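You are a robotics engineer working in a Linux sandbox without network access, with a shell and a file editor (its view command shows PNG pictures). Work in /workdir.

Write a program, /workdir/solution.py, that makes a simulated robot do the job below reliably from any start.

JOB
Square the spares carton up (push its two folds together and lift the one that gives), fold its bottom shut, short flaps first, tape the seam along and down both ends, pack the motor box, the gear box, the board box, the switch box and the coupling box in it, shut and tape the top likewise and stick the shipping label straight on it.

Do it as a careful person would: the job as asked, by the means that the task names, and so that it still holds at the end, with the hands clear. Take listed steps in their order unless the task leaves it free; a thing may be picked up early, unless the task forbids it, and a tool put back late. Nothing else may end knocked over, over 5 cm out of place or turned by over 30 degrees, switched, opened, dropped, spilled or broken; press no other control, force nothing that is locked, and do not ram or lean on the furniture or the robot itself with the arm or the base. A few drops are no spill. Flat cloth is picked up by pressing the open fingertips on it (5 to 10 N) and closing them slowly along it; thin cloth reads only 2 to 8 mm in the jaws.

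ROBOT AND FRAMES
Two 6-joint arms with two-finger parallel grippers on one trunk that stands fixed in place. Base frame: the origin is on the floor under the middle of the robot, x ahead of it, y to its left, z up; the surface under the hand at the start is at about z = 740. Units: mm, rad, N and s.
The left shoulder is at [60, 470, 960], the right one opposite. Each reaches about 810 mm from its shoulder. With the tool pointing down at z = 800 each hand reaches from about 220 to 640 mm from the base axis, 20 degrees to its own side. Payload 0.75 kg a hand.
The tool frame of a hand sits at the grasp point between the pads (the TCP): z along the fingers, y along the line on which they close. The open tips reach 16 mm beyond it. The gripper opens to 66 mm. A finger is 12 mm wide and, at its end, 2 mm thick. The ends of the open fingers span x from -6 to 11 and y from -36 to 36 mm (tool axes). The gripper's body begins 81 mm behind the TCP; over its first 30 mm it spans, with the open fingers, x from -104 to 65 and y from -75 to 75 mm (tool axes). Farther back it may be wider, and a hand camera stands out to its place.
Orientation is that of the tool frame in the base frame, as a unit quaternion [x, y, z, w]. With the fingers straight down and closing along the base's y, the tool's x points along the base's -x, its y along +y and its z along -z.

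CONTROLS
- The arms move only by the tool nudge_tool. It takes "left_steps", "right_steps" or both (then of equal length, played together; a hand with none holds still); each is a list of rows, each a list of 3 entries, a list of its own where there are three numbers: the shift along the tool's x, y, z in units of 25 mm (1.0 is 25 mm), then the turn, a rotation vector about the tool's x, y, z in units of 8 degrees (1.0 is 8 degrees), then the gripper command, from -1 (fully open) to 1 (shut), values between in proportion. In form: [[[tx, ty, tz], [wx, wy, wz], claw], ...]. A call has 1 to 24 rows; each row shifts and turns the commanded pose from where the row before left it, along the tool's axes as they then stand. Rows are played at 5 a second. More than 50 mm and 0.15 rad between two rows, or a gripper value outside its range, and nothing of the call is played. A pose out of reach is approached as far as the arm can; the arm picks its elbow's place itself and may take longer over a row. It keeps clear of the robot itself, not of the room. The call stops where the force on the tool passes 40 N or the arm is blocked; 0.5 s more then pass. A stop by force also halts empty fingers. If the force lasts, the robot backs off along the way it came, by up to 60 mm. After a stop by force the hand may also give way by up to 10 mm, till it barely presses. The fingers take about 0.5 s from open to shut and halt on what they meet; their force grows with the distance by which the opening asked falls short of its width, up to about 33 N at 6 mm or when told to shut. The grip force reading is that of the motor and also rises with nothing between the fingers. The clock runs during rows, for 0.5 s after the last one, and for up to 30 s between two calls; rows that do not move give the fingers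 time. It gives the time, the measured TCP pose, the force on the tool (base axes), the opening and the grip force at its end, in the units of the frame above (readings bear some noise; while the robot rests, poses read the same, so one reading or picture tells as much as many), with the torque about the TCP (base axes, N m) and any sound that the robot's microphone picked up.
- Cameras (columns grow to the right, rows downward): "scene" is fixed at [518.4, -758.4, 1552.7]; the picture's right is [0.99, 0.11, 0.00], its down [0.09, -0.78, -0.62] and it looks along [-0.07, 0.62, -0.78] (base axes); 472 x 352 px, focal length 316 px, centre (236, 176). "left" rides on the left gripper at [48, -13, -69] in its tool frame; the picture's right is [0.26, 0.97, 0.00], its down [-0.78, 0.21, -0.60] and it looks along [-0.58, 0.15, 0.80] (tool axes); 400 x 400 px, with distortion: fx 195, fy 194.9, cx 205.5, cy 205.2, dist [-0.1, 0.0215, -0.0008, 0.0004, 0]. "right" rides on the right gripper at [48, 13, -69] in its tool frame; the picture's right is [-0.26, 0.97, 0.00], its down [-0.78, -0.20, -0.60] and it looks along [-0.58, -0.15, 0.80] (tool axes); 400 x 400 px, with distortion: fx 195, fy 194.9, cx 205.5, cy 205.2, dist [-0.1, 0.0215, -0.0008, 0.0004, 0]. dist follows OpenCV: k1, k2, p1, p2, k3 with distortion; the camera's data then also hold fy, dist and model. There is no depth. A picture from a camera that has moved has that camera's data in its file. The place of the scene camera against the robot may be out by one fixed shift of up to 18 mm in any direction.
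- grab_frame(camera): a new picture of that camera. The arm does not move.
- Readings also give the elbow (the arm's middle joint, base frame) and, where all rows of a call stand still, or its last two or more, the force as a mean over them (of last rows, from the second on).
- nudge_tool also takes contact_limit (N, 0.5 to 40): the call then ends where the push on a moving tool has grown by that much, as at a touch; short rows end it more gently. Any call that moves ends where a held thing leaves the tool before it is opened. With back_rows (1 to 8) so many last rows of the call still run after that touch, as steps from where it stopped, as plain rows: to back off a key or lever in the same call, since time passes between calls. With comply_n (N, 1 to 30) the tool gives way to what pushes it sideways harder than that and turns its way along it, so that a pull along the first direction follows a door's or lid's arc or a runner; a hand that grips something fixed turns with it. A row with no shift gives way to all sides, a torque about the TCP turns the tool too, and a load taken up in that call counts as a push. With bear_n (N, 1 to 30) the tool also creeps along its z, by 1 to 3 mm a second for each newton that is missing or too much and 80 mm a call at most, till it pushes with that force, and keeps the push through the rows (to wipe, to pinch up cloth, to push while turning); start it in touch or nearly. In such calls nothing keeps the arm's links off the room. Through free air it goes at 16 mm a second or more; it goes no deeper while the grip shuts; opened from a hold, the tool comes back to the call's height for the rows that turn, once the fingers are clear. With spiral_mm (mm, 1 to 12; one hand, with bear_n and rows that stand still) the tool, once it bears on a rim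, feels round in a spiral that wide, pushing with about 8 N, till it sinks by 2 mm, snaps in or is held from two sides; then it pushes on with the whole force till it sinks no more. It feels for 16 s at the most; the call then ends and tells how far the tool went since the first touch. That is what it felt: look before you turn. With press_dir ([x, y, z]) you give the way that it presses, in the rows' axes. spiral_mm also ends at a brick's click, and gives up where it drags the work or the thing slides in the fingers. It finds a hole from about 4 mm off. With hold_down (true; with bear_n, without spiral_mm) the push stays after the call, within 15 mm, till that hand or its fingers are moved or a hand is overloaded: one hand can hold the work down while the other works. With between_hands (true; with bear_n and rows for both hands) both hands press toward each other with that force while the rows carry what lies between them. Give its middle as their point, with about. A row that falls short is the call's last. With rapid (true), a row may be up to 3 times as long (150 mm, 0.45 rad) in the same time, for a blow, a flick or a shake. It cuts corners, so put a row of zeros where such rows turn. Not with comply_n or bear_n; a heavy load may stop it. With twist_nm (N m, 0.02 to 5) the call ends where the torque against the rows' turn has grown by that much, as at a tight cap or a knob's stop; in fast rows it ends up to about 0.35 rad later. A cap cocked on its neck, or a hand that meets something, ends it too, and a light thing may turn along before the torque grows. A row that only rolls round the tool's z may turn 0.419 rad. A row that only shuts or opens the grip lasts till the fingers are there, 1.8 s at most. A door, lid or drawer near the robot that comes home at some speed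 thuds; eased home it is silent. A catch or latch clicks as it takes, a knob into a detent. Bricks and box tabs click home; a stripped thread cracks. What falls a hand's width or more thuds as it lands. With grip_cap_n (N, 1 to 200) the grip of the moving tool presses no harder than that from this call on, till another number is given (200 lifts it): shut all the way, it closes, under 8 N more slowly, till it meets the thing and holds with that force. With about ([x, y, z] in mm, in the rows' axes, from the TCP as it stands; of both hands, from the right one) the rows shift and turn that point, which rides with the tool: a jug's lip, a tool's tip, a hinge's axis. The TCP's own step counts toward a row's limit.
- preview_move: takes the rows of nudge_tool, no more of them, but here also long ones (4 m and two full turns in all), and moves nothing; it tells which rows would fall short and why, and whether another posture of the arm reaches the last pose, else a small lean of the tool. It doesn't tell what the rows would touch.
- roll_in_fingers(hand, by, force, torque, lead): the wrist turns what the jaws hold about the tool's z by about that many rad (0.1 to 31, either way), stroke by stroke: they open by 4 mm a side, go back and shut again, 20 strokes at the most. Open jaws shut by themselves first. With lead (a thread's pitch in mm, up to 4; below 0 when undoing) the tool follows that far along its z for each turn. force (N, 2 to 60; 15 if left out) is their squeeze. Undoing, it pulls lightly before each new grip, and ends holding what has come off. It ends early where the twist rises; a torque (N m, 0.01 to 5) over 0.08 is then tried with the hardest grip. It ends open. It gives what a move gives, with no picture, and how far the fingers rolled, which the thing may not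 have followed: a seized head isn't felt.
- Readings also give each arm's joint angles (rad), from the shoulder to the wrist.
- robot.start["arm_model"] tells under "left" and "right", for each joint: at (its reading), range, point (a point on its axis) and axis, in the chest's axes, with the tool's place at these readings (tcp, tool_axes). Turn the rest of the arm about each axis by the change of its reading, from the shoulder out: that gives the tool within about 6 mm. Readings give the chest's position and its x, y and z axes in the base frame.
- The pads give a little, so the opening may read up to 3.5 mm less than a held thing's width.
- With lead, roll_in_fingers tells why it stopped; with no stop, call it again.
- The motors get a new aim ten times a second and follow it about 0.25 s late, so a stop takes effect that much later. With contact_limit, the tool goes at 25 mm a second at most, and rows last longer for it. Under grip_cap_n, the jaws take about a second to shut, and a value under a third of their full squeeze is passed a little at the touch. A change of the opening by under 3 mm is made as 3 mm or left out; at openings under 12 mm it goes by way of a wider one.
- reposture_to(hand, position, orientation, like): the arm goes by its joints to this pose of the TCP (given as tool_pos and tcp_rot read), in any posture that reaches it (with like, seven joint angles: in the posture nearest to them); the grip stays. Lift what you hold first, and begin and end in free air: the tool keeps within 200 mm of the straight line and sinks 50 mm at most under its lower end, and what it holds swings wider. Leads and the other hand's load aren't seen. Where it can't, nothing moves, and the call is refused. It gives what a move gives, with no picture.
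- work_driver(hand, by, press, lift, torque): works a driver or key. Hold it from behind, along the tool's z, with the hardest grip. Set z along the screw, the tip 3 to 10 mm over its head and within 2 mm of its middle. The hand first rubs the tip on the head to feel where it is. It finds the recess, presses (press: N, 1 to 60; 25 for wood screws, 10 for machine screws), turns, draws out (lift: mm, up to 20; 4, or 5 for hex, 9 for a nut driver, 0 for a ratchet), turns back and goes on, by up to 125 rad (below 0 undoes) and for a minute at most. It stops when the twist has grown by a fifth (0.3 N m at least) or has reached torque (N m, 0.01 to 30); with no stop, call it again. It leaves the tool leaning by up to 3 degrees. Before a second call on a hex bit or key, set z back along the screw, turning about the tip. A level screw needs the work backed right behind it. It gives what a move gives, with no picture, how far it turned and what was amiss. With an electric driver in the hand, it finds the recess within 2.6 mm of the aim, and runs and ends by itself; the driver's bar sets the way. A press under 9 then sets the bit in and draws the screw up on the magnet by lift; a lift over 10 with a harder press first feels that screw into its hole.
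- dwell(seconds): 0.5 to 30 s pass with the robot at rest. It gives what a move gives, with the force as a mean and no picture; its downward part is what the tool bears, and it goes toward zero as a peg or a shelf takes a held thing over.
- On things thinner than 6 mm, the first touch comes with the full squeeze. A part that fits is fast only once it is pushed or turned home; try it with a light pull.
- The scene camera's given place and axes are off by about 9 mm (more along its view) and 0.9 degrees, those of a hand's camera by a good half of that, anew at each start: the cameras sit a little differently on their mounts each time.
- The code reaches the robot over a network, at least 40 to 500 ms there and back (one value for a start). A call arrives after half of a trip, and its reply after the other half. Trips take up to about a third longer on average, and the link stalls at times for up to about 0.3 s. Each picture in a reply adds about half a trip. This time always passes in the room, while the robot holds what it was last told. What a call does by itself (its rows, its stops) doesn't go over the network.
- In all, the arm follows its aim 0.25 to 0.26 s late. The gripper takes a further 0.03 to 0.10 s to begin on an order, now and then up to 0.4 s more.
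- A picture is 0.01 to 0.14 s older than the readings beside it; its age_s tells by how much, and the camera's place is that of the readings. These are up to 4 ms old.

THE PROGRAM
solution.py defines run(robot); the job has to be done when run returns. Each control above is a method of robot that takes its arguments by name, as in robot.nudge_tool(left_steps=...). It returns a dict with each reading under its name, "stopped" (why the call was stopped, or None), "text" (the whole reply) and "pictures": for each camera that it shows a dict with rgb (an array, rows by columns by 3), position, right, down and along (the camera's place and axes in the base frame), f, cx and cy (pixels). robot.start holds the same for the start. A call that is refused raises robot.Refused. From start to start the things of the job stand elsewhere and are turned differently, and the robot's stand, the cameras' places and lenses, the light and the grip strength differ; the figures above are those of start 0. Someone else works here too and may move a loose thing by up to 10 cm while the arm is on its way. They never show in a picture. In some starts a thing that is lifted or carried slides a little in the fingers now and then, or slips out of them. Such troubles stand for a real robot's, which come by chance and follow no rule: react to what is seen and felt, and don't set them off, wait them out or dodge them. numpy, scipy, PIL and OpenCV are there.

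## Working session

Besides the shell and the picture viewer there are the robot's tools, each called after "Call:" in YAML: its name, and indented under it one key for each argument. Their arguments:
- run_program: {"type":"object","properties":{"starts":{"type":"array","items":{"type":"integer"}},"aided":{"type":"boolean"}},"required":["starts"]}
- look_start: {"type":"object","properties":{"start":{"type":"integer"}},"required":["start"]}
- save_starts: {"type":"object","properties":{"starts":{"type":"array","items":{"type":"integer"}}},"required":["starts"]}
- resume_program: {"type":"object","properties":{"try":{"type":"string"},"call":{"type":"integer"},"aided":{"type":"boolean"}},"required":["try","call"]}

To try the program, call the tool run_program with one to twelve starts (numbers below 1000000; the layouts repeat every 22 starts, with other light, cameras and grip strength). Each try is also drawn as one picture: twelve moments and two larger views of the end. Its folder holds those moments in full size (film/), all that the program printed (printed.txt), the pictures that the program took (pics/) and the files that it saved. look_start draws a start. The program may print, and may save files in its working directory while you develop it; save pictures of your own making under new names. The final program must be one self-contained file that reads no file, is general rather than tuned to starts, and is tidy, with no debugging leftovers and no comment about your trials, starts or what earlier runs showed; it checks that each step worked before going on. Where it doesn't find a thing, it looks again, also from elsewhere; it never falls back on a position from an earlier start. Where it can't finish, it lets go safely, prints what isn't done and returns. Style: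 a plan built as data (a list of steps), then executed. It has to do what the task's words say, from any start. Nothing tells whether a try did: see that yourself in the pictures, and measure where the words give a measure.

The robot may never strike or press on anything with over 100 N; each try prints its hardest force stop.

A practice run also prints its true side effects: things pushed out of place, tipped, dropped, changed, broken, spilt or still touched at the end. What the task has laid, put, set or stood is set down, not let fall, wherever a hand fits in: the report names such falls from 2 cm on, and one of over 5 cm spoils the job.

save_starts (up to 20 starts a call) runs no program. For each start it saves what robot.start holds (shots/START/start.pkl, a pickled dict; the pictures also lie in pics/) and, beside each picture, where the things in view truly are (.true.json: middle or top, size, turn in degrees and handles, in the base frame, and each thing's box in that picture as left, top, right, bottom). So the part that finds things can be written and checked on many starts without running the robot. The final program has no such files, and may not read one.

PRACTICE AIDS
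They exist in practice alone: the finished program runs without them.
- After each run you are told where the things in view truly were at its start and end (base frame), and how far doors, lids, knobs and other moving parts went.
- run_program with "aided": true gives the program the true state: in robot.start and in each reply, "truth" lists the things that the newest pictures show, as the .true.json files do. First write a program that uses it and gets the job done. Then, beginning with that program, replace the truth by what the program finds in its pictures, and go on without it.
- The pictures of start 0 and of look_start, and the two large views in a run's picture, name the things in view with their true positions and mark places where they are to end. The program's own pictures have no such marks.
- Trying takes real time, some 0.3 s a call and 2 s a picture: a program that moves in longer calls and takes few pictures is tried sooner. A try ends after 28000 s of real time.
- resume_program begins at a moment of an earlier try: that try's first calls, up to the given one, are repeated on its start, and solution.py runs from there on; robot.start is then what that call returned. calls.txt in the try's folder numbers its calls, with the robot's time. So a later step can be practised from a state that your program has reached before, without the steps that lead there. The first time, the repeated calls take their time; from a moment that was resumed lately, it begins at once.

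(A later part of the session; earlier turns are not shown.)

```bash
cd /workdir && cat src/k_closing.py && cat src/z_plan.py
```

```text
# -------------------------------------------------- steps: folding the flaps

FLARE = -8.0


def see_standing(bench, free_hands=HANDS, doubt=(8, 8, 4), views=()):
    """Find the standing carton anew; gives by how much it is off where it was thought to be."""
    before = bench.carton
    skews = not before.shut_below and max(before.upper[2:]) <= 0
    bench.see_carton(lambda v: replace(before, centre=vec(*v[:2], before.centre[2]),
                                       axes=yawed(v[2]), opening=v[3] if skews else 90.0),
                     (*before.centre[:2], before.yaw, before.opening), (*doubt, 12 if skews else 0.1),
                     free_hands, views)
    return np.abs(corners(bench.carton.blocks()) - corners(before.blocks())).max()


def flared(carton, angle=FLARE):
    return carton.folded(front=angle, back=angle)


def front_flap_grip(carton, gap=SHUT):
    return carton.pinch('front', carton.upper[2], -30, -20, gap)


def flaring_ways(carton, site):
    """Each hand's waypoints to pinch a long flap, lift the carton onto the site and bend the flap."""
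    placed = Carton.standing(*site, shut_below=carton.shut_below).opened(carton.opening)
    stages = [replace(tube, centre=tube.centre + UP * 9) for tube in (carton, placed)]
    stages += [flared(placed, angle) for angle in (0, -13, -26, FLARE)]
    return {hand: [drawn_back(grip(carton), 70, OPEN), grip(carton, OPEN)] + list(map(grip, stages))
            for hand, grip in zip(HANDS, (back_flap_grip, front_flap_grip))}


def right_flap_way(carton):
    """The right hand pinches its short flap, squares the tube by it and folds the flap half way.

    An open tube is worked well past square first, so that its creases give and it stays square.
    """
    def grip(opening, angle=0, gap=SHUT):
        return carton.opened(opening).pinch('right', angle, -50, 35, gap, 80)

    square = 90 if carton.shut_below else 91
    openings = [] if carton.shut_below else [*np.linspace(carton.opening, 132, 7)[1:], 118, 104, square]
    first = grip(carton.opening, 0, OPEN)
    return ([drawn_back(first, 60, OPEN), first] + [grip(opening) for opening in openings]
            + [pushing(grip(square, angle), -UP * force)
               for angle, force in ((0, 7), (10, 9), (24, 9), (39, 9), (54, 7))])


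def right_stroke_way(carton):
    """The outer fingertip strokes the flap down.

    In the open tube it creases the flap so far that it stays down, and comes out again.
    Over the contents it goes on to hold the flap.
    """
    stations = [(58, -61, 35, 53, 12, 69), (70, -62, 35, 46, 22, 70), (84, -60, 35, 34, 32, 68)]
    if carton.shut_below:
        stations += [(94, -48, 30, 14, 34, 66), (96, -25, 20, -12, 28, 62), (95, -5, 12, -35, 12, 50)]
    else:
        stations += [(angle, -58, 36, tilt, 34, radius) for angle, tilt, radius in (
            (100, 20, 64), (120, 12, 56), (138, 11, 50), (110, 11, 52), (80, 11, 58))]
    return [carton.stroke('right', *station) for station in stations]


def right_flap_hold(carton):
    """The right hand's waypoints to keep its flap down from outside, clear of the back flap."""
    point = carton.stroke('right', 95, 36, 0, -46, SHUT, 34)
    return [shifted(point[:3], UP * 45), point, pushing(point, -UP * 7)]


def bracing_way(carton):
    """The right hand astride the front flap's end, one fingertip on its flap, one on the wall."""
    axes = carton.pinch('front', -20, 0, -57)[1]
    inner = -np.sign(axes[:, 1] @ carton.axes[:, 1])
    wide, narrow = (carton.press('right', 98, 51, 32, axes, gap, inner * gap / 2) for gap in (60, 37))
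    return [shifted(wide[:3], carton.axes @ vec(-40, 10, 75)), shifted(wide[:3], UP * 25),
            pushing(wide, -UP * 6), pushing(narrow, -UP * 6)]


def straddle(carton, short, roll=0.0, gap=OPEN):
    """The left hand astride the back flap's end, its inner fingertip on the left flap."""
    axes = carton.pinch('back', roll, 0, 50 - roll / 10)[1]
    inner = np.sign(axes[:, 1] @ carton.axes[:, 1])
    radius = np.interp(short, (15, 75, 104), (73, 55, 36))
    along = np.interp(short, (12, 36, 90), (-48, -31, -33))
    return carton.press('left', short, along, radius, axes, gap, inner * gap / 2)


def left_flap_way(carton):
    way = [straddle(carton, short) for short in (-18, 0, 12, 24, 36, 50, 64)]
    return [shifted(way[0], carton.axes @ vec(15, 0, 60))] + way


def back_flap_way(carton):
    """The outer finger folds the back flap, while the inner one keeps the left flap under it.

    At the end it slides to and fro along the flap, so that friction cannot keep it off its place.
    """
    def harder(point, forward, down):
        return pushing(point, point[3] + carton.axes @ vec(0, forward, -down))

    way = [straddle(carton, 76), straddle(carton, 88)]
    way += [harder(straddle(carton, 100, roll, gap), forward, down)
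            for roll, gap, forward, down in ((0, 66, 1, 2), (25, 62, 3, 3), (45, 52, 6, 5),
                                             (49, 39, 8, 6), (49, 29, 8, 5))]
    return way + [harder(carton.stroke('back', angle, along, 45, tilt, gap, radius), forward, down)
                  for angle, along, tilt, gap, radius, forward, down in (
                      (69, 86, 36, 30, 42, 6, 3), (71, 86, 20, 50, 42, 5, 2),
                      (80, 84, 4, 62, 44, 3.5, 1.5), (90, 80, -6, 54, 48, 2.5, 1),
                      (90, 52, -10, 12, 56, 0.5, 1), (90, 88, -10, 12, 56, 0, 1),
                      (90, 66, -10, 12, 56, 0, 1))]


def back_flap_hold(carton):
    return pushing(carton.stroke('back', 90, 70, 45, -12, SHUT, 56), -UP * 13)


def front_flap_way(carton):
    """The right hand's fingertip folds the front flap."""
    axes = carton.pinch('front', -30, 0, -25)[1]
    way = [carton.press('front', angle, -20, np.interp(angle, (15, 90), (74, 62)), axes)
           for angle in (-30, -12, 0, 15, 30, 45, 60, 75, 90)]
    return [shifted(way[0], UP * 70)] + way


def seam_hold(carton):
    """The left hand's waypoints from holding the back flap to holding both across the seam."""
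    def astride(tilt, force):
        return pushing(carton.stroke('back', 90, 70, 50, tilt, 60, 56), -UP * force)
    return [astride(-12, 10), astride(0, 15)]


def left_closing_way(carton):
    """All that the left hand does, without leaving the carton, till the seam is taped."""
    hold, square = back_flap_grip(carton, OPEN), carton.opened(90)
    return ([drawn_back(hold, 70, OPEN), hold] + left_flap_way(square) + back_flap_way(square)
            + seam_hold(square) + edge_hold(square))


def right_closing_way(carton):
    square = carton.opened(90)
    return right_flap_way(carton) + right_stroke_way(square) + right_flap_hold(square)


def flare_long_flaps(bench):
    """Bend the long flaps outward, so that the short ones pass freely between them."""
    see_standing(bench)
    ways = flaring_ways(bench.carton, bench.site)
    bench.make_way('left', ways['left'])
    for hand, way in ways.items():
        bench.enter(hand, way)
    if see_standing(bench, ()) > 20:
        raise Failed('the carton has been moved')
    ways = flaring_ways(bench.carton, bench.site)
    for hand, way in ways.items():
        pinch_flap(bench, hand, way[1])
    bench.together({hand: way[2:] for hand, way in ways.items()}, 7, 0.06)
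    bench.put_carton(flared(Carton.standing(*bench.site, shut_below=bench.carton.shut_below))
                     .opened(bench.carton.opening))
    for hand in HANDS[::-1]:
        let_go(bench, hand, OPEN, 80)
    see_standing(bench)
    square = bench.carton.opened(90)
    if norm((vec(*square.centre[:2], square.yaw) - bench.site) * (1, 1, 3)) > 26:
        raise Failed('the carton does not stand on its site')


def fold_right_flap(bench):
    """The left hand holds the carton by its back flap while the right one folds the right flap."""
    see_standing(bench)
    bench.make_way('left', left_closing_way(bench.carton))
    bench.enter('left', left_closing_way(bench.carton))
    bench.enter('right', right_closing_way(bench.carton))
    if see_standing(bench, ()) > 20:
        raise Failed('the carton has been moved')
    hold, way = back_flap_grip(bench.carton, OPEN), right_flap_way(bench.carton)
    pinch_flap(bench, 'left', hold)
    bench.move('left', [pushing(back_flap_grip(bench.carton), -UP * 6)], 8)
    pinch_flap(bench, 'right', way[1])
    bench.move('right', way[2:-4], 12, 0.07)
    bench.move('right', way[-4:], 7, 0.07)
    bench.put_carton(bench.carton.opened(90).folded(right=90))
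    bench.move('right', right_stroke_way(bench.carton), 7, 0.07)
    if bench.carton.shut_below:
        bench.move('right', right_flap_hold(bench.carton)[1:], 10)
    else:
        bench.shift('right', UP * 90, 20)
        grip = front_flap_grip(bench.carton, OPEN)
        bench.enter('right', [drawn_back(grip, 60, OPEN), grip])
        pinch_flap(bench, 'right', grip)
        bench.move('right', [pushing(front_flap_grip(bench.carton), -UP * 8)], 8)


def let_go(bench, hand, gap, distance):
    here = bench.arms[hand].pose
    bench.move(hand, [drawn_back(here, 0, gap)] * 2 + [drawn_back(here, distance, gap)], 20)


def fold_left_flap(bench):
    let_go(bench, 'left', 44, 75)
    see_standing(bench, ())
    way = left_flap_way(bench.carton)
    bench.move('left', way[:2], 25)
    bench.move('left', way[2:], 7)
    bench.put_carton(bench.carton.opened(90).folded(left=90))


def fold_back_flap(bench):
    carton = bench.carton
    if not carton.shut_below:
        let_go(bench, 'right', OPEN, 60)
        way = bracing_way(carton)
        bench.enter('right', way)
        bench.move('right', way[1:], 12)
    bench.move('left', back_flap_way(carton) + [back_flap_hold(carton)], 7, 0.06)
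    bench.put_carton(carton.folded(back=90))
    if carton.shut_below:
        bench.shift('right', carton.axes @ vec(-25, 0, 30), 10)
        bench.shift('right', carton.axes @ vec(-15, 0, 80), 25)
    else:
        bench.move('right', bracing_way(carton)[-2::-1], 15)
    see_standing(bench, ())


def fold_front_flap(bench):
    way = front_flap_way(bench.carton)
    bench.enter('right', way)
    bench.move('right', way[1:2], 20)
    bench.move('right', way[2:], 8)
    bench.put_carton(bench.carton.folded(front=90))
    bench.move('left', seam_hold(bench.carton), 7, 0.06)
    bench.shift('right', UP * 20, 8)
    bench.shift('right', UP * 70)
    see_standing(bench, ())


# ---------------------------------------------------------------- the plan

def back_off(bench):
    """Let go of everything and take both hands out of the way."""
    for hand, arm in bench.arms.items():
        try:
            if len(arm.held) and bench.gap(hand) > 5:
                continue
            arm.hold(NOTHING)
            if bench.room(hand, arm.aim, OPEN) < 25:
                here = bench.pose(hand)
                bench.move(hand, [drawn_back(here, 0, max(arm.gap, 30))] * 2
                           + [shifted(drawn_back(here, 70, max(arm.gap, 30)), UP * 30)], 15)
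            bench.rest(hand)
        except Failed as trouble:
            print(f'the {hand} hand could not back off: {trouble}')


@dataclass
class Step:
    purpose: str
    action: callable
    arguments: tuple = ()
    tries: int = 3


PLAN = [
    Step('calibrate the arms and cameras', calibrate),
    Step('find the things on the table', survey),
    Step('clear the boxes off the work place', park_boxes, tries=12),
    Step('choose a site for the open tube', choose_site, (False,), tries=1),
    Step('square the carton and stand it up', erect_carton, tries=6),
    Step('spread the long flaps', flare_long_flaps),
    *[Step('fold the bottom shut', fold, tries=1)
      for fold in (fold_right_flap, fold_left_flap, fold_back_flap, fold_front_flap)],
    Step('take the tape gun', take_gun),
    *[Step('tape the bottom', part, tries=1) for part in (tape_far_end, tape_seam, tape_near_end)],
    Step('put the tape gun back', return_gun),
    Step('check the tape', mend_tape),
    Step('choose a site for packing', choose_site, (True,), tries=1),
    Step('turn the carton over', turn_carton_over),
    Step('spread the long flaps', flare_long_flaps),
    *[Step(f'pack the {name}', pack_box, (name,), tries=6) for name in BOXES],
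    *[Step('fold the top shut', fold, tries=1)
      for fold in (fold_right_flap, fold_left_flap, fold_back_flap, fold_front_flap)],
    Step('take the tape gun', take_gun),
    *[Step('tape the top', part, tries=1) for part in (tape_far_end, tape_seam, tape_near_end)],
    Step('put the tape gun back', return_gun),
    Step('check the tape', mend_tape),
    Step('lay the label on', lay_label),
    Step('press the label down', press_label, tries=2),
]


def perform(bench, step):
    for _ in range(step.tries):
        try:
            step.action(bench, *step.arguments)
            return True
        except Failed as trouble:
            print(f'trouble in "{step.purpose}": {trouble}')
            back_off(bench)
    return False


def run(robot):
    bench = Bench(robot)
    for index, step in enumerate(PLAN):
        if not perform(bench, step):
            print('not done:', '; '.join(dict.fromkeys(left.purpose for left in PLAN[index:])))
            return
    print('done')
```

```bash
cd /workdir && cat src/f_arms.py && cat src/g_bench.py
```

```text
# ------------------------------------------------------------------ motion

ROWS, ROW_SHIFT, ROW_TURN = 24, 49.5, 0.149
STIFFNESS = vec(76, 160, 220, 45, 42, 12)
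GRAVITY = vec(0, 0, -9.81)
STRAIGHT_WRIST = 0.25
TRAVEL_ROOM = 22.0
TABLE_TOP = block(vec(700, -200, TABLE - 50), np.eye(3), (1000, 2200, 100))
NOTHING = np.zeros((0, 4))
UPRIGHT, EITHER_WRIST = (False,), (False, True)


def joint_path(hand, route):
    """Postures along a route of postures, at most one row apart."""
    path = [route[0]]
    for a, b in zip(route, route[1:]):
        position, axes = forward(hand, np.linspace(a, b, 13))
        shift = np.linalg.norm(np.diff(position, axis=0), axis=1).max()
        twist = np.linalg.norm(np.diff(axes, axis=0), axis=(1, 2)).max() / np.sqrt(2)
        count = int(np.ceil(max(12 * shift / 46, 12 * twist / 0.14, np.abs(b - a).max() / 0.2)))
        path += list(np.linspace(a, b, count + 1)[1:])


class Arm:
    """One arm's aim, what it holds, and the commands that get it there despite sag and friction."""

    def __init__(self, hand, aim):
        self.hand, self.aim, self.gap = hand, aim, OPEN
        self.sense, self.bias, self.friction = np.zeros((3, 6))
        self.command, self.command_known = forward(hand, aim), False
        self.force = np.zeros(3)
        self.hold(NOTHING)

    def hold(self, balls, mass=0.0, middle=np.zeros(3), contact=vec(0, 0, TIP)):
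        """Say what the hand holds, and with which point it pushes; all in the tool frame."""
        self.held, self.mass, self.middle, self.contact = balls, mass, middle, contact

    @property
    def pose(self):
        return forward(self.hand, self.aim)

    @property
    def waypoint(self):
        return self.pose + (self.gap, self.force)

    @property
    def flipped(self):
        return self.aim[4] < 0

    def balls(self, postures, gap):
        return arm_balls(self.hand, postures, np.vstack([self.held, hand_balls(self.hand, gap)]))

    def order(self, q, offset):
        """Take q as the aim; gives the joint angles to command for it."""
        self.sense = np.clip(self.sense + (q - self.aim) / 0.004, -1, 1)
        self.aim = q
        position, axes, elbow, wrist, _ = links(self.hand, q)
        own = joint_torques(self.hand, q, [
            (0.3 * SHOULDER[self.hand] + 0.7 * elbow, 0.8 * GRAVITY, 2),
            ((elbow + wrist) / 2, 0.75 * GRAVITY, 3), (wrist + axes[:, 2] * 75, 0.85 * GRAVITY, 6)])
        load = joint_torques(self.hand, q, [(position + axes @ self.middle, self.mass * GRAVITY, 6),
                                            (position + axes @ self.contact, -self.force, 6)])
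        sag = own * vec(0, 0.0028, 0.0027, 0.017, 0.004, 0) + load / STIFFNESS
        self.friction = vec(0.0047, 0.0032 + 0.0012 * abs(own[1]), 0.008, 0.002, 0.0016, 0.005)
        command = q - offset - sag - self.bias + self.friction * self.sense
        command[2] = max(command[2], CRANK + 0.2)
        return command

    def row(self, q, gap, force, offset):
        """The row of nudge_tool that leads toward a posture, an opening and a push."""
        self.force = force
        shift, axes = compose(invert(self.command), forward(self.hand, self.order(q, offset)))
        shift, twist = (np.round(step * limit / max(limit, norm(step)), 6)
                        for step, limit in ((shift, ROW_SHIFT), (spin_of(axes), ROW_TURN)))
        self.command, self.gap = compose(self.command, (shift, spin(twist))), gap
        return [(shift / 25).tolist(), (twist / np.radians(8)).tolist(), float(1 - 2 * gap / OPEN)]


class Rig:
    """The robot in true coordinates.

    A waypoint is (position, axes, opening of the fingers), and may have a force to push with.
    """

    def __init__(self, robot):
        self.robot, self.reading = robot, robot.start
        self.calibration = Calibration(robot.start)
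        self.arms = {hand: Arm(hand, joints(robot.start, hand)) for hand in HANDS}
        self.things = {'table': [TABLE_TOP], 'platform': [PLATFORM]}
        self.random = np.random.default_rng(1)
        self.heard = ''

    def posture(self, hand):
        return joints(self.reading, hand) + self.calibration.offset[hand]

    def pose(self, hand):
        return forward(hand, self.posture(hand))

    def gap(self, hand):
        return self.reading[f'{hand}_finger_gap']

    def lag(self, hand):
        """How far the point with which the tool pushes is from where it should be."""
        arm, (position, axes) = self.arms[hand], self.pose(hand)
        return position - arm.pose[0] + (axes - arm.pose[1]) @ arm.contact

    def look(self, camera, shrink=1):
        self.reading = {**self.reading, **self.robot.grab_frame(camera=camera)}
        view = self.calibration.place(View(self.reading, camera, shrink))
        for hand, arm in self.arms.items():
            view.hide_balls(arm.balls(self.posture(hand), SHUT)[:len(arm.held)], 8)
        return view

    def call(self, control, hands, **arguments):
        """Use a control that moves; after a stop, the arms carry on from where they are."""
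        try:
            self.reading = getattr(self.robot, control)(**arguments)
            self.heard += self.reading.get('heard') or ''
            trouble = self.reading['stopped']
            if not trouble and 'out of reach' in self.reading['text']:
                trouble = 'a pose was out of reach'
        except self.robot.Refused as refusal:
            trouble = f'refused: {refusal}'
        if trouble:
            for hand in hands:
                arm = self.arms[hand]
                arm.aim, arm.force = self.posture(hand), np.zeros(3)
                arm.sense, arm.bias = np.zeros(6), np.zeros(6)
                arm.command, arm.command_known = forward(hand, joints(self.reading, hand)), False
            raise (Slipped if 'left the tool' in trouble else Failed)(trouble)

    def play(self, stages, **options):
        """Run each hand through its list of (posture, opening, force), one row for each."""
        for first in range(0, min(map(len, stages.values())), ROWS):
            rows = {f'{hand}_steps': [self.arms[hand].row(*state, self.calibration.offset[hand])
                                      for state in stage[first:first + ROWS]]
                    for hand, stage in stages.items()}
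            self.call('nudge_tool', stages, **rows, **options)

    def reposture(self, hand, q):
        arm = self.arms[hand]
        command = arm.order(q, self.calibration.offset[hand])
        arm.command, arm.command_known = forward(hand, command), True
        self.call('reposture_to', [hand], hand=hand, position=arm.command[0].tolist(),
                  orientation=Rotation.from_matrix(arm.command[1]).as_quat().tolist(),
                  like=np.insert(command * MIRROR[hand], 2, 0).tolist())

    def together(self, paths, stride=36.0, swing=0.12, **options):
        """Straight moves through each hand's waypoints, at most stride mm and swing rad a row."""
        if not all(map(len, paths.values())):
            return
        paths = {hand: [self.arms[hand].waypoint] + list(points) for hand, points in paths.items()}
        counts = np.max([[max(step_count(a, b, stride, swing),
                              int(2.4 * norm(force_of(b) - force_of(a)) / stride))
                          for a, b in zip(points, points[1:])] for points in paths.values()], axis=0)
        stages = {hand: [] for hand in paths}
        for hand, points in paths.items():
            flipped = self.arms[hand].flipped
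            if follow(hand, points, flipped, self.calibration.offset[hand])[1] < -6:
                raise Failed(f'the {hand} arm cannot follow its way')
            for a, b, count in zip(points, points[1:], counts):
                gaps = np.linspace(a[2] if min(a[2], b[2]) >= 12 else b[2], b[2], count + 1)
                forces = np.linspace(force_of(a), force_of(b), count + 1)
                postures = [inverse(hand, pose, flipped)[0] for pose in blend(a, b, count)]
                stages[hand] += zip(postures, gaps[1:], forces[1:])
        self.play(stages, **options)

    def move(self, hand, points, stride=36.0, swing=0.12, **options):
        self.together({hand: points}, stride, swing, **options)

    def shift(self, hand, shift, stride=36.0):
        self.move(hand, [shifted(self.arms[hand].waypoint[:3], shift)], stride)

    def grip(self, hand, gap, **options):
        arm = self.arms[hand]
        self.play({hand: [(arm.aim, gap, arm.force)] * 2}, **options)

    def settle(self, hand):
        """In free air, take out the arm's error; what friction cannot account for is its bias."""
        arm = self.arms[hand]
        for _ in range(3):
            if norm(self.lag(hand)) < 1.5:
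                return
            error = self.posture(hand) - arm.aim
            strain = error - arm.friction * arm.sense
            arm.bias = arm.bias + strain - np.clip(strain, -arm.friction, arm.friction)
            arm.sense = -np.sign(error)
            self.play({hand: [(arm.aim, arm.gap, arm.force)] * 2})

    def room(self, hand, postures, gap, touched=(), without=()):
        """The arm's clearance in each posture; fingers and load may be touching some things."""
        arm, other = self.arms[hand], self.arms[OTHER[hand]]
        balls = arm.balls(postures, gap)
        room = np.full(balls.shape[:-1], 200.0)
        if 'arm' not in without:
            room = room_to_balls(balls, other.balls(other.aim, other.gap))
        tool = np.s_[..., :-len(FOREARM_BALLS) - len(UPPER_ARM_BALLS)]
        room[tool] = np.minimum(room, room_to_balls(balls, np.array([[*SHOULDER[hand], 110]])))[tool]
        for first, names in ((0, set(self.things) - set(touched)),
                             (len(arm.held) + FINGER_BALLS, set(self.things) & set(touched))):
            blocks = [part for name in names - set(without) for part in self.things[name]]
            if blocks:
                room[..., first:] = np.minimum(room[..., first:],
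                                               room_to_blocks(balls[..., first:, :], blocks))
        return room.min(-1)

    def path_through(self, hand, points, flips):
        """Postures through the waypoints with the handier of the wrist's two ways, and the slack."""
        aim, offset = self.arms[hand].aim, self.calibration.offset[hand]
        return max((follow(hand, points, flipped, offset) for flipped in flips),
                   key=lambda way: min(way[1], 20) - np.abs(way[0][0] - aim).sum() / 2)

    def ease(self, hand, points, touched=(), without=('arm',), flips=EITHER_WRIST):
        """The margin, in mm, by which an arm can follow waypoints clear of everything."""
        path, slack = self.path_through(hand, points, flips)
        if slack < 0:
            return slack
        gap = max(point[2] for point in points)
        return min(slack, self.room(hand, path, gap, touched, without).min())

    def route(self, hand, goal, gap):
        """Postures of a free way: the straight one, ever higher ones, then ones that swerve."""
        ends = np.array([self.arms[hand].aim, goal])
        room_at_ends = self.room(hand, ends, gap)
        lift, inset = vec(0, -1, 0, 0, 0, 0), vec(1, 1, 3, 1, 1, 1) / 10
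        lifts = sorted(itertools.product((0, 0.12, 0.25, 0.45), repeat=2), key=sum)
        least, best_vias, best_path = np.inf, None, None
        for attempt in range(400):
            if attempt < len(lifts):
                vias = np.linspace(*(ends + np.outer(lifts[attempt], lift)), 3)
            else:
                swerve = self.random.normal(size=(3, 6)) * vec(3, 2, 3, 5, 4, 5) * [[1], [3], [1]]
                vias = np.clip(best_vias + swerve * self.random.uniform(0.05, 0.5) / 10,
                               LOWEST + inset, HIGHEST - inset)
            path = joint_path(hand, [ends[0], *vias, goal])
            away = np.abs(path[:, None] - ends).max(2)
            need = np.minimum(TRAVEL_ROOM, (room_at_ends - 2 + 40 * away).min(1))
            lack = (need - self.room(hand, path, gap)).max() + 100 * (path < LOWEST).any()
            if lack <= 0:
                return path
            if lack + len(path) / 10 < least:
                least, best_vias, best_path = lack + len(path) / 10, vias, path
        if least - len(best_path) / 10 > TRAVEL_ROOM / 2:
            raise Failed(f'no free way for the {hand} arm')
        return best_path

    def travel(self, hand, goal, gap):
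        """Go to a posture by a free way; rows cannot straighten the wrist, so repostures do that."""
        arm = self.arms[hand]
        path, stage = self.route(hand, goal, gap), []
        arm.bias, arm.force = np.zeros(6), np.zeros(3)
        if not arm.command_known:
            self.reposture(hand, arm.aim)
        bent = np.abs(path[:, 4]) > STRAIGHT_WRIST
        bent[[0, -1]] = True
        for i in np.flatnonzero(bent)[1:]:
            if bent[i - 1] and path[i - 1, 4] * path[i, 4] > 0:
                stage.append((path[i], gap, arm.force))
            else:
                self.play({hand: stage})
                self.reposture(hand, path[i])
                stage = []
        self.play({hand: stage + [(goal, gap, arm.force)]})

    def enter(self, hand, points, flips=EITHER_WRIST):
        """Go to the first of the waypoints, in a posture from which the others can be followed."""
        path, slack = self.path_through(hand, points, flips)
        if slack < -5:
            raise Failed(f'out of the {hand} arm\'s reach')
        self.travel(hand, path[0], points[0][2])


# --------------------------------------------------------------- the bench

UNSEEN = [block(vec(600, -200, TABLE + 40), np.eye(3), (800, 2200, 80)),
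          block(vec(880, -400, TABLE + 140), np.eye(3), (400, 900, 280))]


def looking(hand, eye, target, roll=0.0):
    """Waypoint with the hand's camera at eye and the target seen clear of the fingers."""
    axes = axes_zx(target - eye, SHOULDER[hand] - eye - UP * 300) @ turn(2, roll)
    axes = axes @ turn(1, 0.44) @ turn(0, -CAMERA[hand][1] / 83)
    return eye - axes @ CAMERA[hand], axes, OPEN


def shade(balls, eye, points):
    """The share of the points that the balls hide from an eye."""
    rays, offsets = points - eye, balls[:, :3] - eye
    along = offsets @ (rays / np.linalg.norm(rays, axis=1, keepdims=True)).T
    return ((offsets ** 2).sum(1)[:, None] - along ** 2 < (balls[:, 3:] + 12) ** 2).any(0).mean()


def nearer_hand(point):
    return min(HANDS, key=lambda hand: norm(point[:2] - SHOULDER[hand][:2]))


class Bench(Rig):
    """The robot together with what it has seen of the things on the table."""

    def __init__(self, robot):
        super().__init__(robot)
        self.things['unseen'] = UNSEEN
        self.carton = self.gun = self.gun_home = self.gun_grip = self.label = self.site = None
        self.depth = self.clear = None
        self.stacks, self.gun_aside, self.gauges = [0.0, 0.0], 0.0, vec(22, 18, 26)

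    def put_carton(self, carton):
        self.carton, self.things['carton'] = carton, list(carton.blocks())

    def put_gun(self, place):
        self.gun, self.things['gun'] = place, gun_blocks(gun_lying(*place))

    def put_label(self, place):
        self.label, self.things['feeder'] = place, [feeder_block(*place), label_block(*place)]

    def loose(self, without=()):
        """The blocks of what stands on the table."""
        return [part for name, blocks in self.things.items() for part in blocks
                if name not in ('table', 'platform', 'unseen', *without)]

    def ground(self):
        """The names of what is so flat that fingertips may come down on it."""
        return ['table', 'carton'] if self.carton.opening < 9 else ['table']

    def rest(self, hand):
        """Move an arm aside, to where it hides little of the carton from the scene camera."""
        arm, side = self.arms[hand], np.sign(SHOULDER[hand][1])
        points = (corners(self.things['carton']).reshape(-1, 3) if self.carton
                  else np.insert(GRID[30:90:10, 120:240:10].reshape(-1, 2), 2, TABLE, axis=1))
        postures = [vec(side * waist, -0.45, 1.9, 0, 1.2, 0) for waist in (-0.1, 0.25, 0.6, 0.95)]
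        eye = self.calibration.scene[0]
        goal = min(postures, key=lambda q: shade(arm.balls(q, OPEN), eye, points) + side * q[0] / 30)
        if np.abs(goal - arm.aim).max() > 0.15:
            self.travel(hand, goal, OPEN)

    def make_way(self, hand, points):
        """Send the other arm aside if it is near where this one is to go."""
        path = self.path_through(hand, points, EITHER_WRIST)[0]
        if self.room(hand, path, OPEN, without=self.things).min() < 70:
            self.rest(OTHER[hand])

    def peek(self, target, height=300.0, hand=None, toward=None, least_back=80):
        """A hand camera's view of a point from above."""
        hand = hand or nearer_hand(target)
        toward = unit((SHOULDER[hand] - target) * (1, 1, 0)) if toward is None else toward
        for back, higher in itertools.product(range(least_back, 600, 60), (0, 60)):
            point = looking(hand, target + UP * (height + higher) + toward * back, target)
            if self.ease(hand, [point], flips=UPRIGHT) > 15:
                self.make_way(hand, [point])
                self.enter(hand, [point], UPRIGHT)
                return self.look(hand)
        raise Failed('no place to look from')

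    def sight_of(self, view, name, colour):
        """The evidence for a thing in a view, with all other known things hidden."""
        others = self.loose([name])
        if others:
            view.hide_pieces(list(corners(others)), 2)
        return Sight.of(view, colour)

    def see_carton(self, make, guess, spread, free_hands=HANDS, views=()):
        """Find the carton as make(values); where the view is poor, look again and from elsewhere."""
        guess, spread = vec(*guess), vec(*spread)
        centre, views = make(guess).centre, list(views)
        for attempt, widening in enumerate((1, 2, 3, 6)):
            if attempt == 1:
                for hand in free_hands:
                    self.rest(hand)
                views += [self.look(hand, 2) for hand in HANDS if hand not in free_hands
                          and not len(self.arms[hand].held)
                          and norm(self.pose(hand)[0] - centre) < 330]
            if attempt == 2:
                views += [self.peek(centre, 260, hand) for hand in free_hands[-1:]]
            sights = [self.sight_of(view, 'carton', 'brown')
                      for view in views + [self.look('scene')]]
            wider = spread * np.where(np.arange(len(spread)) < 3, widening, 1)
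            match = locate(lambda v: corners(make(v).blocks()), guess, wider, sights)
            doubt = np.diag(np.linalg.inv(match.information + np.diag(wider ** -2))) ** 0.5
            last_word = attempt >= 1 + bool(free_hands)
            if match.good(0.7 - 0.05 * min(attempt, 2), 45) and doubt[:3].max() < 1.2 + 3 * last_word:
                self.put_carton(make(match.values))
                return match.values
        raise Failed('the carton does not show where or as it should be')

    def see_box(self, name, views, reach):
        """Look for a box in the views, within reach of where it was; True if it is found."""
        allowed = (self.depth > 0) & ~cells_near(self.loose([name]), 3)
        if self.gun is not None:
            allowed &= ~cells_near(gun_blocks(gun_lying(*self.gun)), 30)
        if name in self.things:
            allowed &= cells_near(self.things[name], reach)
        found = find_box(name, views, allowed, any_way_up=name in self.things)
        if found is not None:
            self.things[name] = [found]
        return found is not None
```

```bash
cd /workdir && cat src/b_things.py; cat dev/hook.py
```

```text
# ------------------------------------------------------------------ things

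BOXES = {'motor box': ('blue', (92, 48, 46)), 'gear box': ('yellow', (62, 50, 32)),
         'board box': ('green', (75, 50, 22)), 'switch box': ('red', (56, 40, 26)),
         'coupling box': ('white', (56, 38, 30))}
LENGTH, WIDTH, BOARD, FLAP = 240.0, 170.0, 4.0, 86.0
LONG_CREASE, SHORT_CREASE = 50.5, 46.5
SIDES = ('left', 'right', 'front', 'back')
FEEDER_SIZE, LABEL_SIZE, LABEL_AHEAD = (118, 120, 75), (114, 76), 25.0


@dataclass
class Carton:
    """The carton as a tube with a flap at either end of each wall.

    Its axes run toward the left (short) wall, toward the front (long) wall and along the tube,
    toward the upper flaps. The flaps' angles are in the order of SIDES; 90 is shut.
    """
    centre: np.ndarray
    axes: np.ndarray
    opening: float = 90.0
    upper: tuple = (0, 0, 0, 0)
    lower: tuple = (0, 0, 0, 0)

    @classmethod
    def lying(cls, x, y, yaw, opening):
        """Lying on the long wall whose middle is at (x, y); yaw points to its left."""
        left = heading(yaw)
        rise = UP * sin(opening) - left * cos(opening)
        centre = vec(x, y, TABLE + BOARD) + rise * WIDTH / 2
        return cls(centre, np.column_stack([left, -UP, cross(UP, left)]), opening)

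    @classmethod
    def standing(cls, x, y, yaw, opening=90.0, upper=(0, 0, 0, 0), shut_below=False):
        height = LONG_CREASE + (1 if shut_below else FLAP + 1)
        return cls(vec(x, y, TABLE + height), yawed(yaw), opening, tuple(upper),
                   (90 * shut_below,) * 4)

    @property
    def yaw(self):
        return bearing(self.axes[:, 0])

    @property
    def shut_below(self):
        return any(self.lower)

    def wall(self, side):
        """Middle of a wall's inner face, its outward normal, direction, length and half height."""
        left, front, _ = self.axes.T
        across = front * sin(self.opening) + left * cos(self.opening)
        if side in ('left', 'right'):
            sign = 1 if side == 'left' else -1
            outward = sign * (left * sin(self.opening) - front * cos(self.opening))
            return self.centre + sign * left * LENGTH / 2, outward, across, WIDTH, SHORT_CREASE
        sign = 1 if side == 'front' else -1
        return self.centre + sign * across * WIDTH / 2, sign * front, left, LENGTH, LONG_CREASE

    def blocks(self):
        """The four walls, then the upper and the lower flaps."""
        walls, flaps, axis = [], {1: [], -1: []}, self.axes[:, 2]
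        for side, upper, lower in zip(SIDES, self.upper, self.lower):
            middle, outward, along, length, half = self.wall(side)
            walls.append([middle + outward * BOARD / 2, along * length / 2, axis * half,
                          outward * BOARD / 2])
            for end, angle in ((1, upper), (-1, lower)):
                radial = end * axis * cos(angle) - outward * sin(angle)
                face = outward * cos(angle) + end * axis * sin(angle)
                crease = middle + outward * BOARD / 2 + end * axis * (half - sin(angle))
                flaps[end].append([crease + radial * FLAP / 2, along * (length / 2 - 3),
                                   radial * FLAP / 2, face * BOARD / 2])
        return np.array(walls + flaps[1] + flaps[-1])

    def opened(self, opening):
        """The same tube with another opening and its back wall where it is."""
        other = replace(self, opening=opening)
        return replace(other, centre=self.centre + self.wall('back')[0] - other.wall('back')[0])

    def folded(self, **angles):
        return replace(self, upper=tuple(angles.get(s, a) for s, a in zip(SIDES, self.upper)))

    def at(self, left, front, above):
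        """A point given along the carton's axes, from the middle of its shut upper face."""
        return self.centre + self.axes @ vec(left, front, above + LONG_CREASE + 1)

    def flap(self, side, angle, along, radius):
        """A point inside an upper flap, with the flap's radial, normal and crease directions."""
        middle, outward, crease, _, half = self.wall(side)
        axis = self.axes[:, 2]
        radial = axis * cos(angle) - outward * sin(angle)
        point = middle + outward * BOARD / 2 + axis * half + crease * along + radial * radius
        return point, radial, outward * cos(angle) + axis * sin(angle), crease

    def pinch(self, side, angle, along, lean, gap=SHUT, radius=70):
        """Waypoint that holds a flap by its faces; the hand leans along the crease."""
        point, radial, _, crease = self.flap(side, angle, along, radius)
        return point, axes_zx(-radial * cos(lean) - crease * sin(lean), crease), gap

    def press(self, side, angle, along, radius, axes, gap=SHUT, across=0.0):
        """Waypoint with a fingertip that holds a flap at a fold angle against its spring."""
        point, radial, normal, _ = self.flap(side, angle, along, radius)
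        spring = self.wall(side)[3] * (0.65 + 0.006 * angle) / radius * (angle >= 0)
        return pushing(touching(point + normal * BOARD / 2, normal, axes, gap, across),
                       -spring * (normal + 0.4 * cos(angle) * radial))

    def stroke(self, side, angle, along, lean, tilt, gap, radius=56, finger=1):
        """Waypoint with the hand as in a pinch at angle tilt and one fingertip on the flap.

        finger is 1 for the one that such a pinch has outside the flap, -1 for the other.
        """
        axes = self.pinch(side, tilt, along, lean)[1]
        outer = np.sign(axes[:, 1] @ self.flap(side, tilt, along, radius)[2])
        return self.press(side, angle, along, radius, axes, gap, finger * outer * gap / 2)


def box_block(size, x, y, yaw, floor=TABLE):
    return block(vec(x, y, floor + size[2] / 2), yawed(yaw), size)


def label_block(x, y, yaw):
    """The label on its feeder; yaw points from the free end to the feeder's back."""
    return box_block(LABEL_SIZE + (0.4,), x, y, yaw, TABLE + FEEDER_SIZE[2])


def feeder_block(x, y, yaw):
    return box_block(FEEDER_SIZE, *(vec(x, y, 0) + heading(yaw) * LABEL_AHEAD)[:2], yaw)


# The tape gun's frame: x from the handle to the roller, z along the roll's axle.
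GUN_HEIGHT = 29.0
ROLL, ROLLER = vec(38, 7.5, 0), vec(141.5, -50.5, 0)
HANDLE = block(vec(-89, -17, 0), np.eye(3), (128, 22, 32))
ROUNDED_HANDLE = np.array([HANDLE[0] + vec(64, 4 + 7 * cos(a), 9 + 7 * sin(a)) * signs
                           for a in (0, 45, 90) for signs in itertools.product((-1, 1), repeat=3)])
HUB = np.array([ROLL + heading(a) * 37 + UP * 26 for a in range(0, 360, 15)])
GUN_BALLS = np.array(
    [(*ROLLER[:2], z, 12) for z in (-14, 0, 14)]
    + [(*(ROLL + heading(a) * 40)[:2], z, 15) for a in range(0, 360, 30) for z in (-12, 12)]
    + [(x, -17, 0, 16) for x in np.linspace(-140, -30, 7)]
    + [(x, y, z, 10) for x, y in ((128, -22), (110, -35), (110, -10)) for z in (-18, 18)], float)


def gun_lying(x, y, yaw):
    return vec(x, y, TABLE + GUN_HEIGHT), yawed(yaw)


def gun_red_parts(pose):
    return [pose[0] + part @ pose[1].T for part in (ROUNDED_HANDLE, HUB)]


def gun_blocks(pose):
    parts = (HANDLE, block(ROLL, np.eye(3), (110, 110, 58)),
             block(vec(122, -32, 0), np.eye(3), (64, 62, 58)))
    return [np.vstack([pose[0] + pose[1] @ part[0], part[1:] @ pose[1].T]) for part in parts]
# ---- development hook: logs to log.txt
import sys as _sys,pickle as _pickle,traceback as _tb,time as _time,json as _json,builtins as _bi
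_LOG=[];_N=[0];_B=[None];SNAP=set();START=-1;_TRUTH={};_RD={};_CMD={'left':[],'right':[]};_MOVES=[]
np.set_printoptions(precision=1,suppress=True,linewidth=200)
def log(*a): _LOG.append(' '.join(str(x) for x in a))
def print(*a): log('PRINT',*a);_bi.print(*[str(x)[:150] for x in a])
def _where():
    f=_sys._getframe(2);out=[]
    while f:
        n=f.f_code.co_name
        if n in('perform','run'): break
        if n not in('call','play','together','move','shift','_call','_look','<listcomp>','_see','inner','_tog'): out.append(f'{n}:{f.f_lineno}')
        f=f.f_back
    return out
def _short(n): return n.replace('spares carton','').replace(' bottom flap','B').replace(' top flap','T').replace(' wall','W').strip()
def _truth(reply,what='spares'):
    T=reply.get('truth') or []
    _TRUTH.update({t['name']:t for t in T});out=[]
    for t in sorted(T,key=lambda t:t['name']):
        if what in t['name'] and 'inside' not in t['name']:
            if 'now' in t:
                if abs(t['now'])>1.5: out.append(f"{_short(t['name'])} {t['now']:.0f}")
            else: out.append(f"{_short(t['name'])} {[round(c) for c in t.get('centre',t.get('top',[]))]} y{t.get('yaw')} t{t.get('tilt')}")
    return '; '.join(out)
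class _Proxy:
    def __init__(s,r): s.r=r;s.start=r.start;s.Refused=r.Refused
    def __getattr__(s,n):
        def inner(**k):
            x=getattr(s.r,n)(**k);_N[0]+=1;s.last=x
            _RD[_N[0]]={**{a:b for a,b in x.items() if a not in('pictures','arm_model')},'pictures':{c:{**p,'rgb':cv2.imencode('.png',p['rgb'])[1]} for c,p in (x.get('pictures') or {}).items()}}
            for l in x['text'].split('\n'):
                if 'heard' in l: log('   >>',l[:150],'t',x['time'])
            return x
        return inner
def _i(v): return '('+','.join(f'{x:.0f}'.replace('-0','0') for x in v)+')'
def _est(s,h):
    a=s.arms[h];p,ax=a.pose;J=np.column_stack([joint_torques(h,a.aim,[(p+ax@a.contact,e,6)]) for e in np.eye(3)]);W=1/vec(.3,.8,1.5,.2,.2,.1)
    return a.force+np.linalg.lstsq(J*W[:,None],STIFFNESS*(a.aim-a.bias-s.posture(h))*W,rcond=None)[0]
_order0=Arm.order
def _order(s,q,o): c=_order0(s,q,o);_CMD[s.hand].append(c.copy());return c
Arm.order=_order
_call0=Rig.call
def _call(s,control,hands,**k):
    w=_where();rec={h:dict(n=_N[0]+1,hand=h,control=control,where=w[:3],cmds=_CMD[h][:],before=joints(s.reading,h),offset=s.calibration.offset[h],**copy.deepcopy({a:b for a,b in s.arms[h].__dict__.items() if a not in('held','hand')})) for h in hands}
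    for h in hands: _CMD[h].clear()
    try: _call0(s,control,hands,**k)
    except Failed as e:
        log(f'#{_N[0]} STOP {w[:3]} {str(e)[:80]}',*[vec(*s.reading[h+'_contact_force']) for h in hands]);raise
    for h in hands: _MOVES.append(dict(rec[h],after=joints(s.reading,h),felt=s.reading[h+'_contact_force']))
    if not w[0].startswith(('travel','reposture')):
        log(f"#{_N[0]} t{s.reading['time']:.0f} {' '.join(w[:2] if w[0][:4] in('grip','sett','pinc') else w[:1])}",*[f"| {h[0]} lag{_i(s.lag(h))} r{np.degrees(norm(spin_of(s.pose(h)[1].T@s.arms[h].pose[1]))):.0f} g{s.gap(h):.1f} F{_i(s.arms[h].force)} est{_i(_est(s,h))} rd{norm(s.reading[h+'_contact_force']):.0f}" for h in hands])
        if any(x.split(':')[0] in SNAP for x in w): snap(s)
Rig.call=_call
SPLIT={};CAM={}
_tog0=Rig.together
def _tog(s,paths,*a,**k):
    n=next((SPLIT[x.split(':')[0]] for x in _where() if x.split(':')[0] in SPLIT),0);L=len(next(iter(paths.values())))
    if not n: return _tog0(s,paths,*a,**k)
    for i in range(0,L,n):
        _tog0(s,{h:list(w)[i:i+n] for h,w in paths.items()},*a,**k);snap(s)
        for h in paths:
            if h in CAM: s.robot.grab_frame(camera=CAM[h])
Rig.together=_tog
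def snap(s,what='spares',camera='scene'):
    x=s.robot.grab_frame(camera=camera);log(f'    snap {_N[0]}:',_truth(x,what))
_look0=Rig.look
def _look(s,camera,*a):
    v=_look0(s,camera,*a);_truth(s.robot.last);return v
Rig.look=_look
_see0=Bench.see_carton
def _see(s,make,guess,spread,*a,**k):
    try: v=_see0(s,make,guess,spread,*a,**k)
    except Failed: log(f'  #{_N[0]} see FAILED guess',vec(*guess),'| truth',_truth(s.robot.last));raise
    c=s.carton;m,o=c.wall('front')[:2];log(f'  #{_N[0]} see',vec(*guess),'->',v,'front',m+o*2,'| truth',_truth(s.robot.last));return v
Bench.see_carton=_see
_perform0=perform
def perform(bench,step):
    _B[0]=bench;t=_time.process_time();log(f"== {step.purpose} {step.arguments} call {_N[0]} t{bench.reading['time']:.0f}")
    ok=_perform0(bench,step);log(f'   cpu {_time.process_time()-t:.0f} site',bench.site)
    mark(bench);return ok
def mark(bench):
    log('MARK',_N[0]);state={k:v for k,v in bench.__dict__.items() if k not in('robot','reading','arms','calibration','carton')}
    state.update(arms={h:a.__dict__ for h,a in bench.arms.items()},calibration=bench.calibration.__dict__,carton=bench.carton and bench.carton.__dict__,truth=dict(_TRUTH))
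    _pickle.dump(state,open(f'state{_N[0]:04d}.pkl','wb'))
_run0=run
def experiment(start): pass
def run(robot):
    global START
    p=vec(*robot.start['pictures']['scene']['position']) if 'scene' in (robot.start.get('pictures') or {}) else vec(0,0,0)
    START=next((int(s) for s,q in STARTS.items() if norm(p-q)<.01),-1);log('START',START);experiment(START)
    try:
        if RESUME:
            import base64,zlib
            _N[0],state=RESUME[0],_pickle.loads(zlib.decompress(base64.b64decode(RESUME[1])));init0=Bench.__init__
            def init(b,r):
                Rig0=Calibration.__init__;Calibration.__init__=lambda *a:None;init0(b,r);Calibration.__init__=Rig0;state.pop('truth',None)
                b.calibration.__dict__.update(state.pop('calibration'))
                for h,a in state.pop('arms').items(): b.arms[h].__dict__.update(a)
                c=state.pop('carton');b.carton=c and Carton(**c);b.__dict__.update(state);log('resumed; lags',[b.lag(h) for h in HANDS])
            Bench.__init__=init
        _run0(_Proxy(robot))
    except Exception: log(_tb.format_exc());_bi.print(_tb.format_exc()[-600:])
    finally:
        open('log.txt','w').write('\n'.join(_LOG)+'\n');_pickle.dump(_RD,open('readings.pkl','wb'));_pickle.dump(_MOVES,open('moves.pkl','wb'))
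```

```bash
cd /workdir && for s in 1 20; do echo "=== s$s"; grep -n "STOP" -B22 -A4 runs/105_start$s/log.txt | cut -c1-260 | tail -32; done
```

```text
=== s1
182-#260 t453 fold_right_flap:2168 | r lag(-4,-1,-9) r2 g35.2 F(0,-1,-4) est(2,0,-2) rd3
183-#261 t455 fold_right_flap:2168 | r lag(-3,-2,-9) r2 g35.2 F(0,0,-3) est(0,0,0) rd6
184-#262 t456 fold_right_flap:2172 | r lag(-2,2,-2) r1 g35.2 F(0,0,0) est(1,0,1) rd5
185-#264 t462 pinch_flap:1945 fold_right_flap:2175 | r lag(-1,0,0) r0 g66.0 F(0,0,0) est(1,0,0) rd3
186-#265 t463 grip:1161 pinch_flap:1946 | r lag(-1,1,-2) r0 g2.4 F(0,0,0) est(-1,-1,1) rd3
187-#266 t464 fold_right_flap:2176 | r lag(-1,2,-2) r0 g2.4 F(0,0,-8) est(-1,-1,-7) rd15
188-   cpu 1 site [ 441.7 -195.6  128. ]
189-MARK 266
190-    snap 267:  [373, -238, 876] y-53.0 t90; backB -8; backW 94; frontB -9; frontT 2; leftW 86; rightB 73; rightW 86
191-== fold the bottom shut () call 267 t464
192-#268 t466 let_go:2181 | l lag(1,-1,-2) r0 g44.2 F(0,0,0) est(-2,2,1) rd17
193-  #269 see [ 441.3 -194.2  127.7   90. ] -> [ 437.8 -186.6  128.1   87.1] front [ 366.8 -236.8  877.5] | truth  [372, -238, 876] y-53.0 t90; backB -7; backW 94; frontB -8; frontT 2; leftW 86; rightB 73; rightW 86
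194-#270 t468 fold_left_flap:2188 | l lag(1,1,1) r0 g66.0 F(0,0,0) est(1,-2,0) rd5
195-#271 t473 fold_left_flap:2189 | l lag(4,3,-1) r0 g65.9 F(0,-1,-3) est(1,-2,-2) rd16
196-   cpu 0 site [ 441.7 -195.6  128. ]
197-MARK 271
198-    snap 272:  [372, -238, 876] y-53.0 t90; backB -10; backW 95; frontB -8; frontT 2; leftB 62; leftW 85; rightB 73; rightW 85
199-== fold the bottom shut () call 272 t473
200-#273 t475 let_go:2181 | r lag(0,1,-1) r0 g66.0 F(0,0,0) est(-1,-1,1) rd5
201-    snap 274:  [372, -238, 876] y-53.0 t90; backB -10; backW 95; frontB -7; frontT 3; leftB 63; leftW 85; rightB 73; rightW 85
202-#276 t481 fold_back_flap:2199 | r lag(3,-1,8) r2 g38.1 F(0,0,-6) est(-1,1,-11) rd19
203-    snap 277:  [379, -233, 876] y-53.0 t90; backB -9; backT 4; backW 94; frontB -7; frontT -2; leftB 64; leftW 86; rightB 77; rightW 86
204:#278 STOP ['fold_back_flap:2200'] stopped in row 24 (left hand): the held thing left the tool; the commanded pose  [-3.  10.2  1.5]
205-PRINT trouble in "fold the bottom shut": stopped in row 24 (left hand): the held thing left the tool; the commanded pose is now the measured one
206-#279 t489 back_off:2834 | l lag(-6,-5,14) r1 g31.2 F(0,0,0) est(3,-2,-3) rd18
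207-#282 t496 back_off:2834 | r lag(-2,-5,12) r1 g37.1 F(0,0,0) est(2,3,-6) rd12
208-   cpu 0 site [ 441.7 -195.6  128. ]
=== s20
165-#241 t430 fold_right_flap:2168 | r lag(-3,-1,-10) r2 g35.0 F(0,-1,-4) est(2,0,0) rd5
166-#242 t432 fold_right_flap:2168 | r lag(-2,-2,-8) r2 g35.0 F(0,0,-3) est(2,2,0) rd7
167-#243 t433 fold_right_flap:2172 | r lag(0,-1,-2) r1 g35.0 F(0,0,0) est(1,1,1) rd6
168-#245 t438 pinch_flap:1945 fold_right_flap:2175 | r lag(0,0,1) r0 g66.0 F(0,0,0) est(0,0,-1) rd4
169-#246 t440 grip:1161 pinch_flap:1946 | r lag(0,0,0) r0 g2.5 F(0,0,0) est(0,0,-1) rd6
170-#247 t441 fold_right_flap:2176 | r lag(0,0,-1) r0 g2.5 F(0,0,-8) est(0,0,-9) rd15
171-   cpu 1 site [ 445.1 -190.4  128.7]
172-MARK 247
173-    snap 248:  [363, -229, 876] y-51.0 t90; backB -9; backW 95; frontB -8; frontT 2; leftW 85; rightB 71; rightW 85
174-== fold the bottom shut () call 248 t441
175-#249 t443 let_go:2181 | l lag(3,-1,1) r0 g43.5 F(0,0,0) est(-1,1,1) rd14
176-  #250 see [ 445.1 -188.8  128.6   90. ] -> [ 441.1 -181.8  129.2   85.7] front [ 369.8 -231.7  877.5] | truth  [363, -229, 876] y-51.0 t90; backB -7; backW 94; frontB -8; frontT 2; leftW 86; rightB 71; rightW 86
177-#251 t445 fold_left_flap:2188 | l lag(0,-1,1) r0 g65.5 F(0,0,0) est(2,-2,0) rd5
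178-#252 t449 fold_left_flap:2189 | l lag(4,4,-3) r0 g65.5 F(0,-1,-3) est(-1,0,-2) rd13
179-   cpu 0 site [ 445.1 -190.4  128.7]
180-MARK 252
181-    snap 253:  [363, -229, 876] y-51.0 t90; backB -10; backW 95; frontB -8; leftB 65; leftW 85; rightB 71; rightW 85
182-== fold the bottom shut () call 253 t449
183-#254 t451 let_go:2181 | r lag(1,0,0) r0 g66.0 F(0,0,0) est(0,0,0) rd5
184-    snap 255:  [363, -230, 876] y-51.0 t90; backB -9; backW 95; frontB -6; frontT 2; leftB 65; leftW 85; rightB 71; rightW 85
185-#257 t457 fold_back_flap:2199 | r lag(2,1,7) r1 g41.8 F(0,0,-6) est(-1,0,-10) rd19
186-    snap 258:  [369, -225, 876] y-52.0 t90; backB -9; backW 94; frontB -6; frontT -2; leftB 66; leftW 86; rightB 76; rightW 86
187:#259 STOP ['fold_back_flap:2200'] stopped in row 24 (left hand): the held thing left the tool; the commanded pose  [-1.4  2.7  3.3]
188-PRINT trouble in "fold the bottom shut": stopped in row 24 (left hand): the held thing left the tool; the commanded pose is now the measured one
189-#260 t466 back_off:2834 | l lag(-1,-1,16) r2 g28.5 F(0,0,0) est(0,1,-4) rd17
190-#263 t473 back_off:2834 | r lag(-1,-3,8) r1 g37.5 F(0,0,0) est(2,2,-5) rd13
191-   cpu 0 site [ 445.1 -190.4  128.7]
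```

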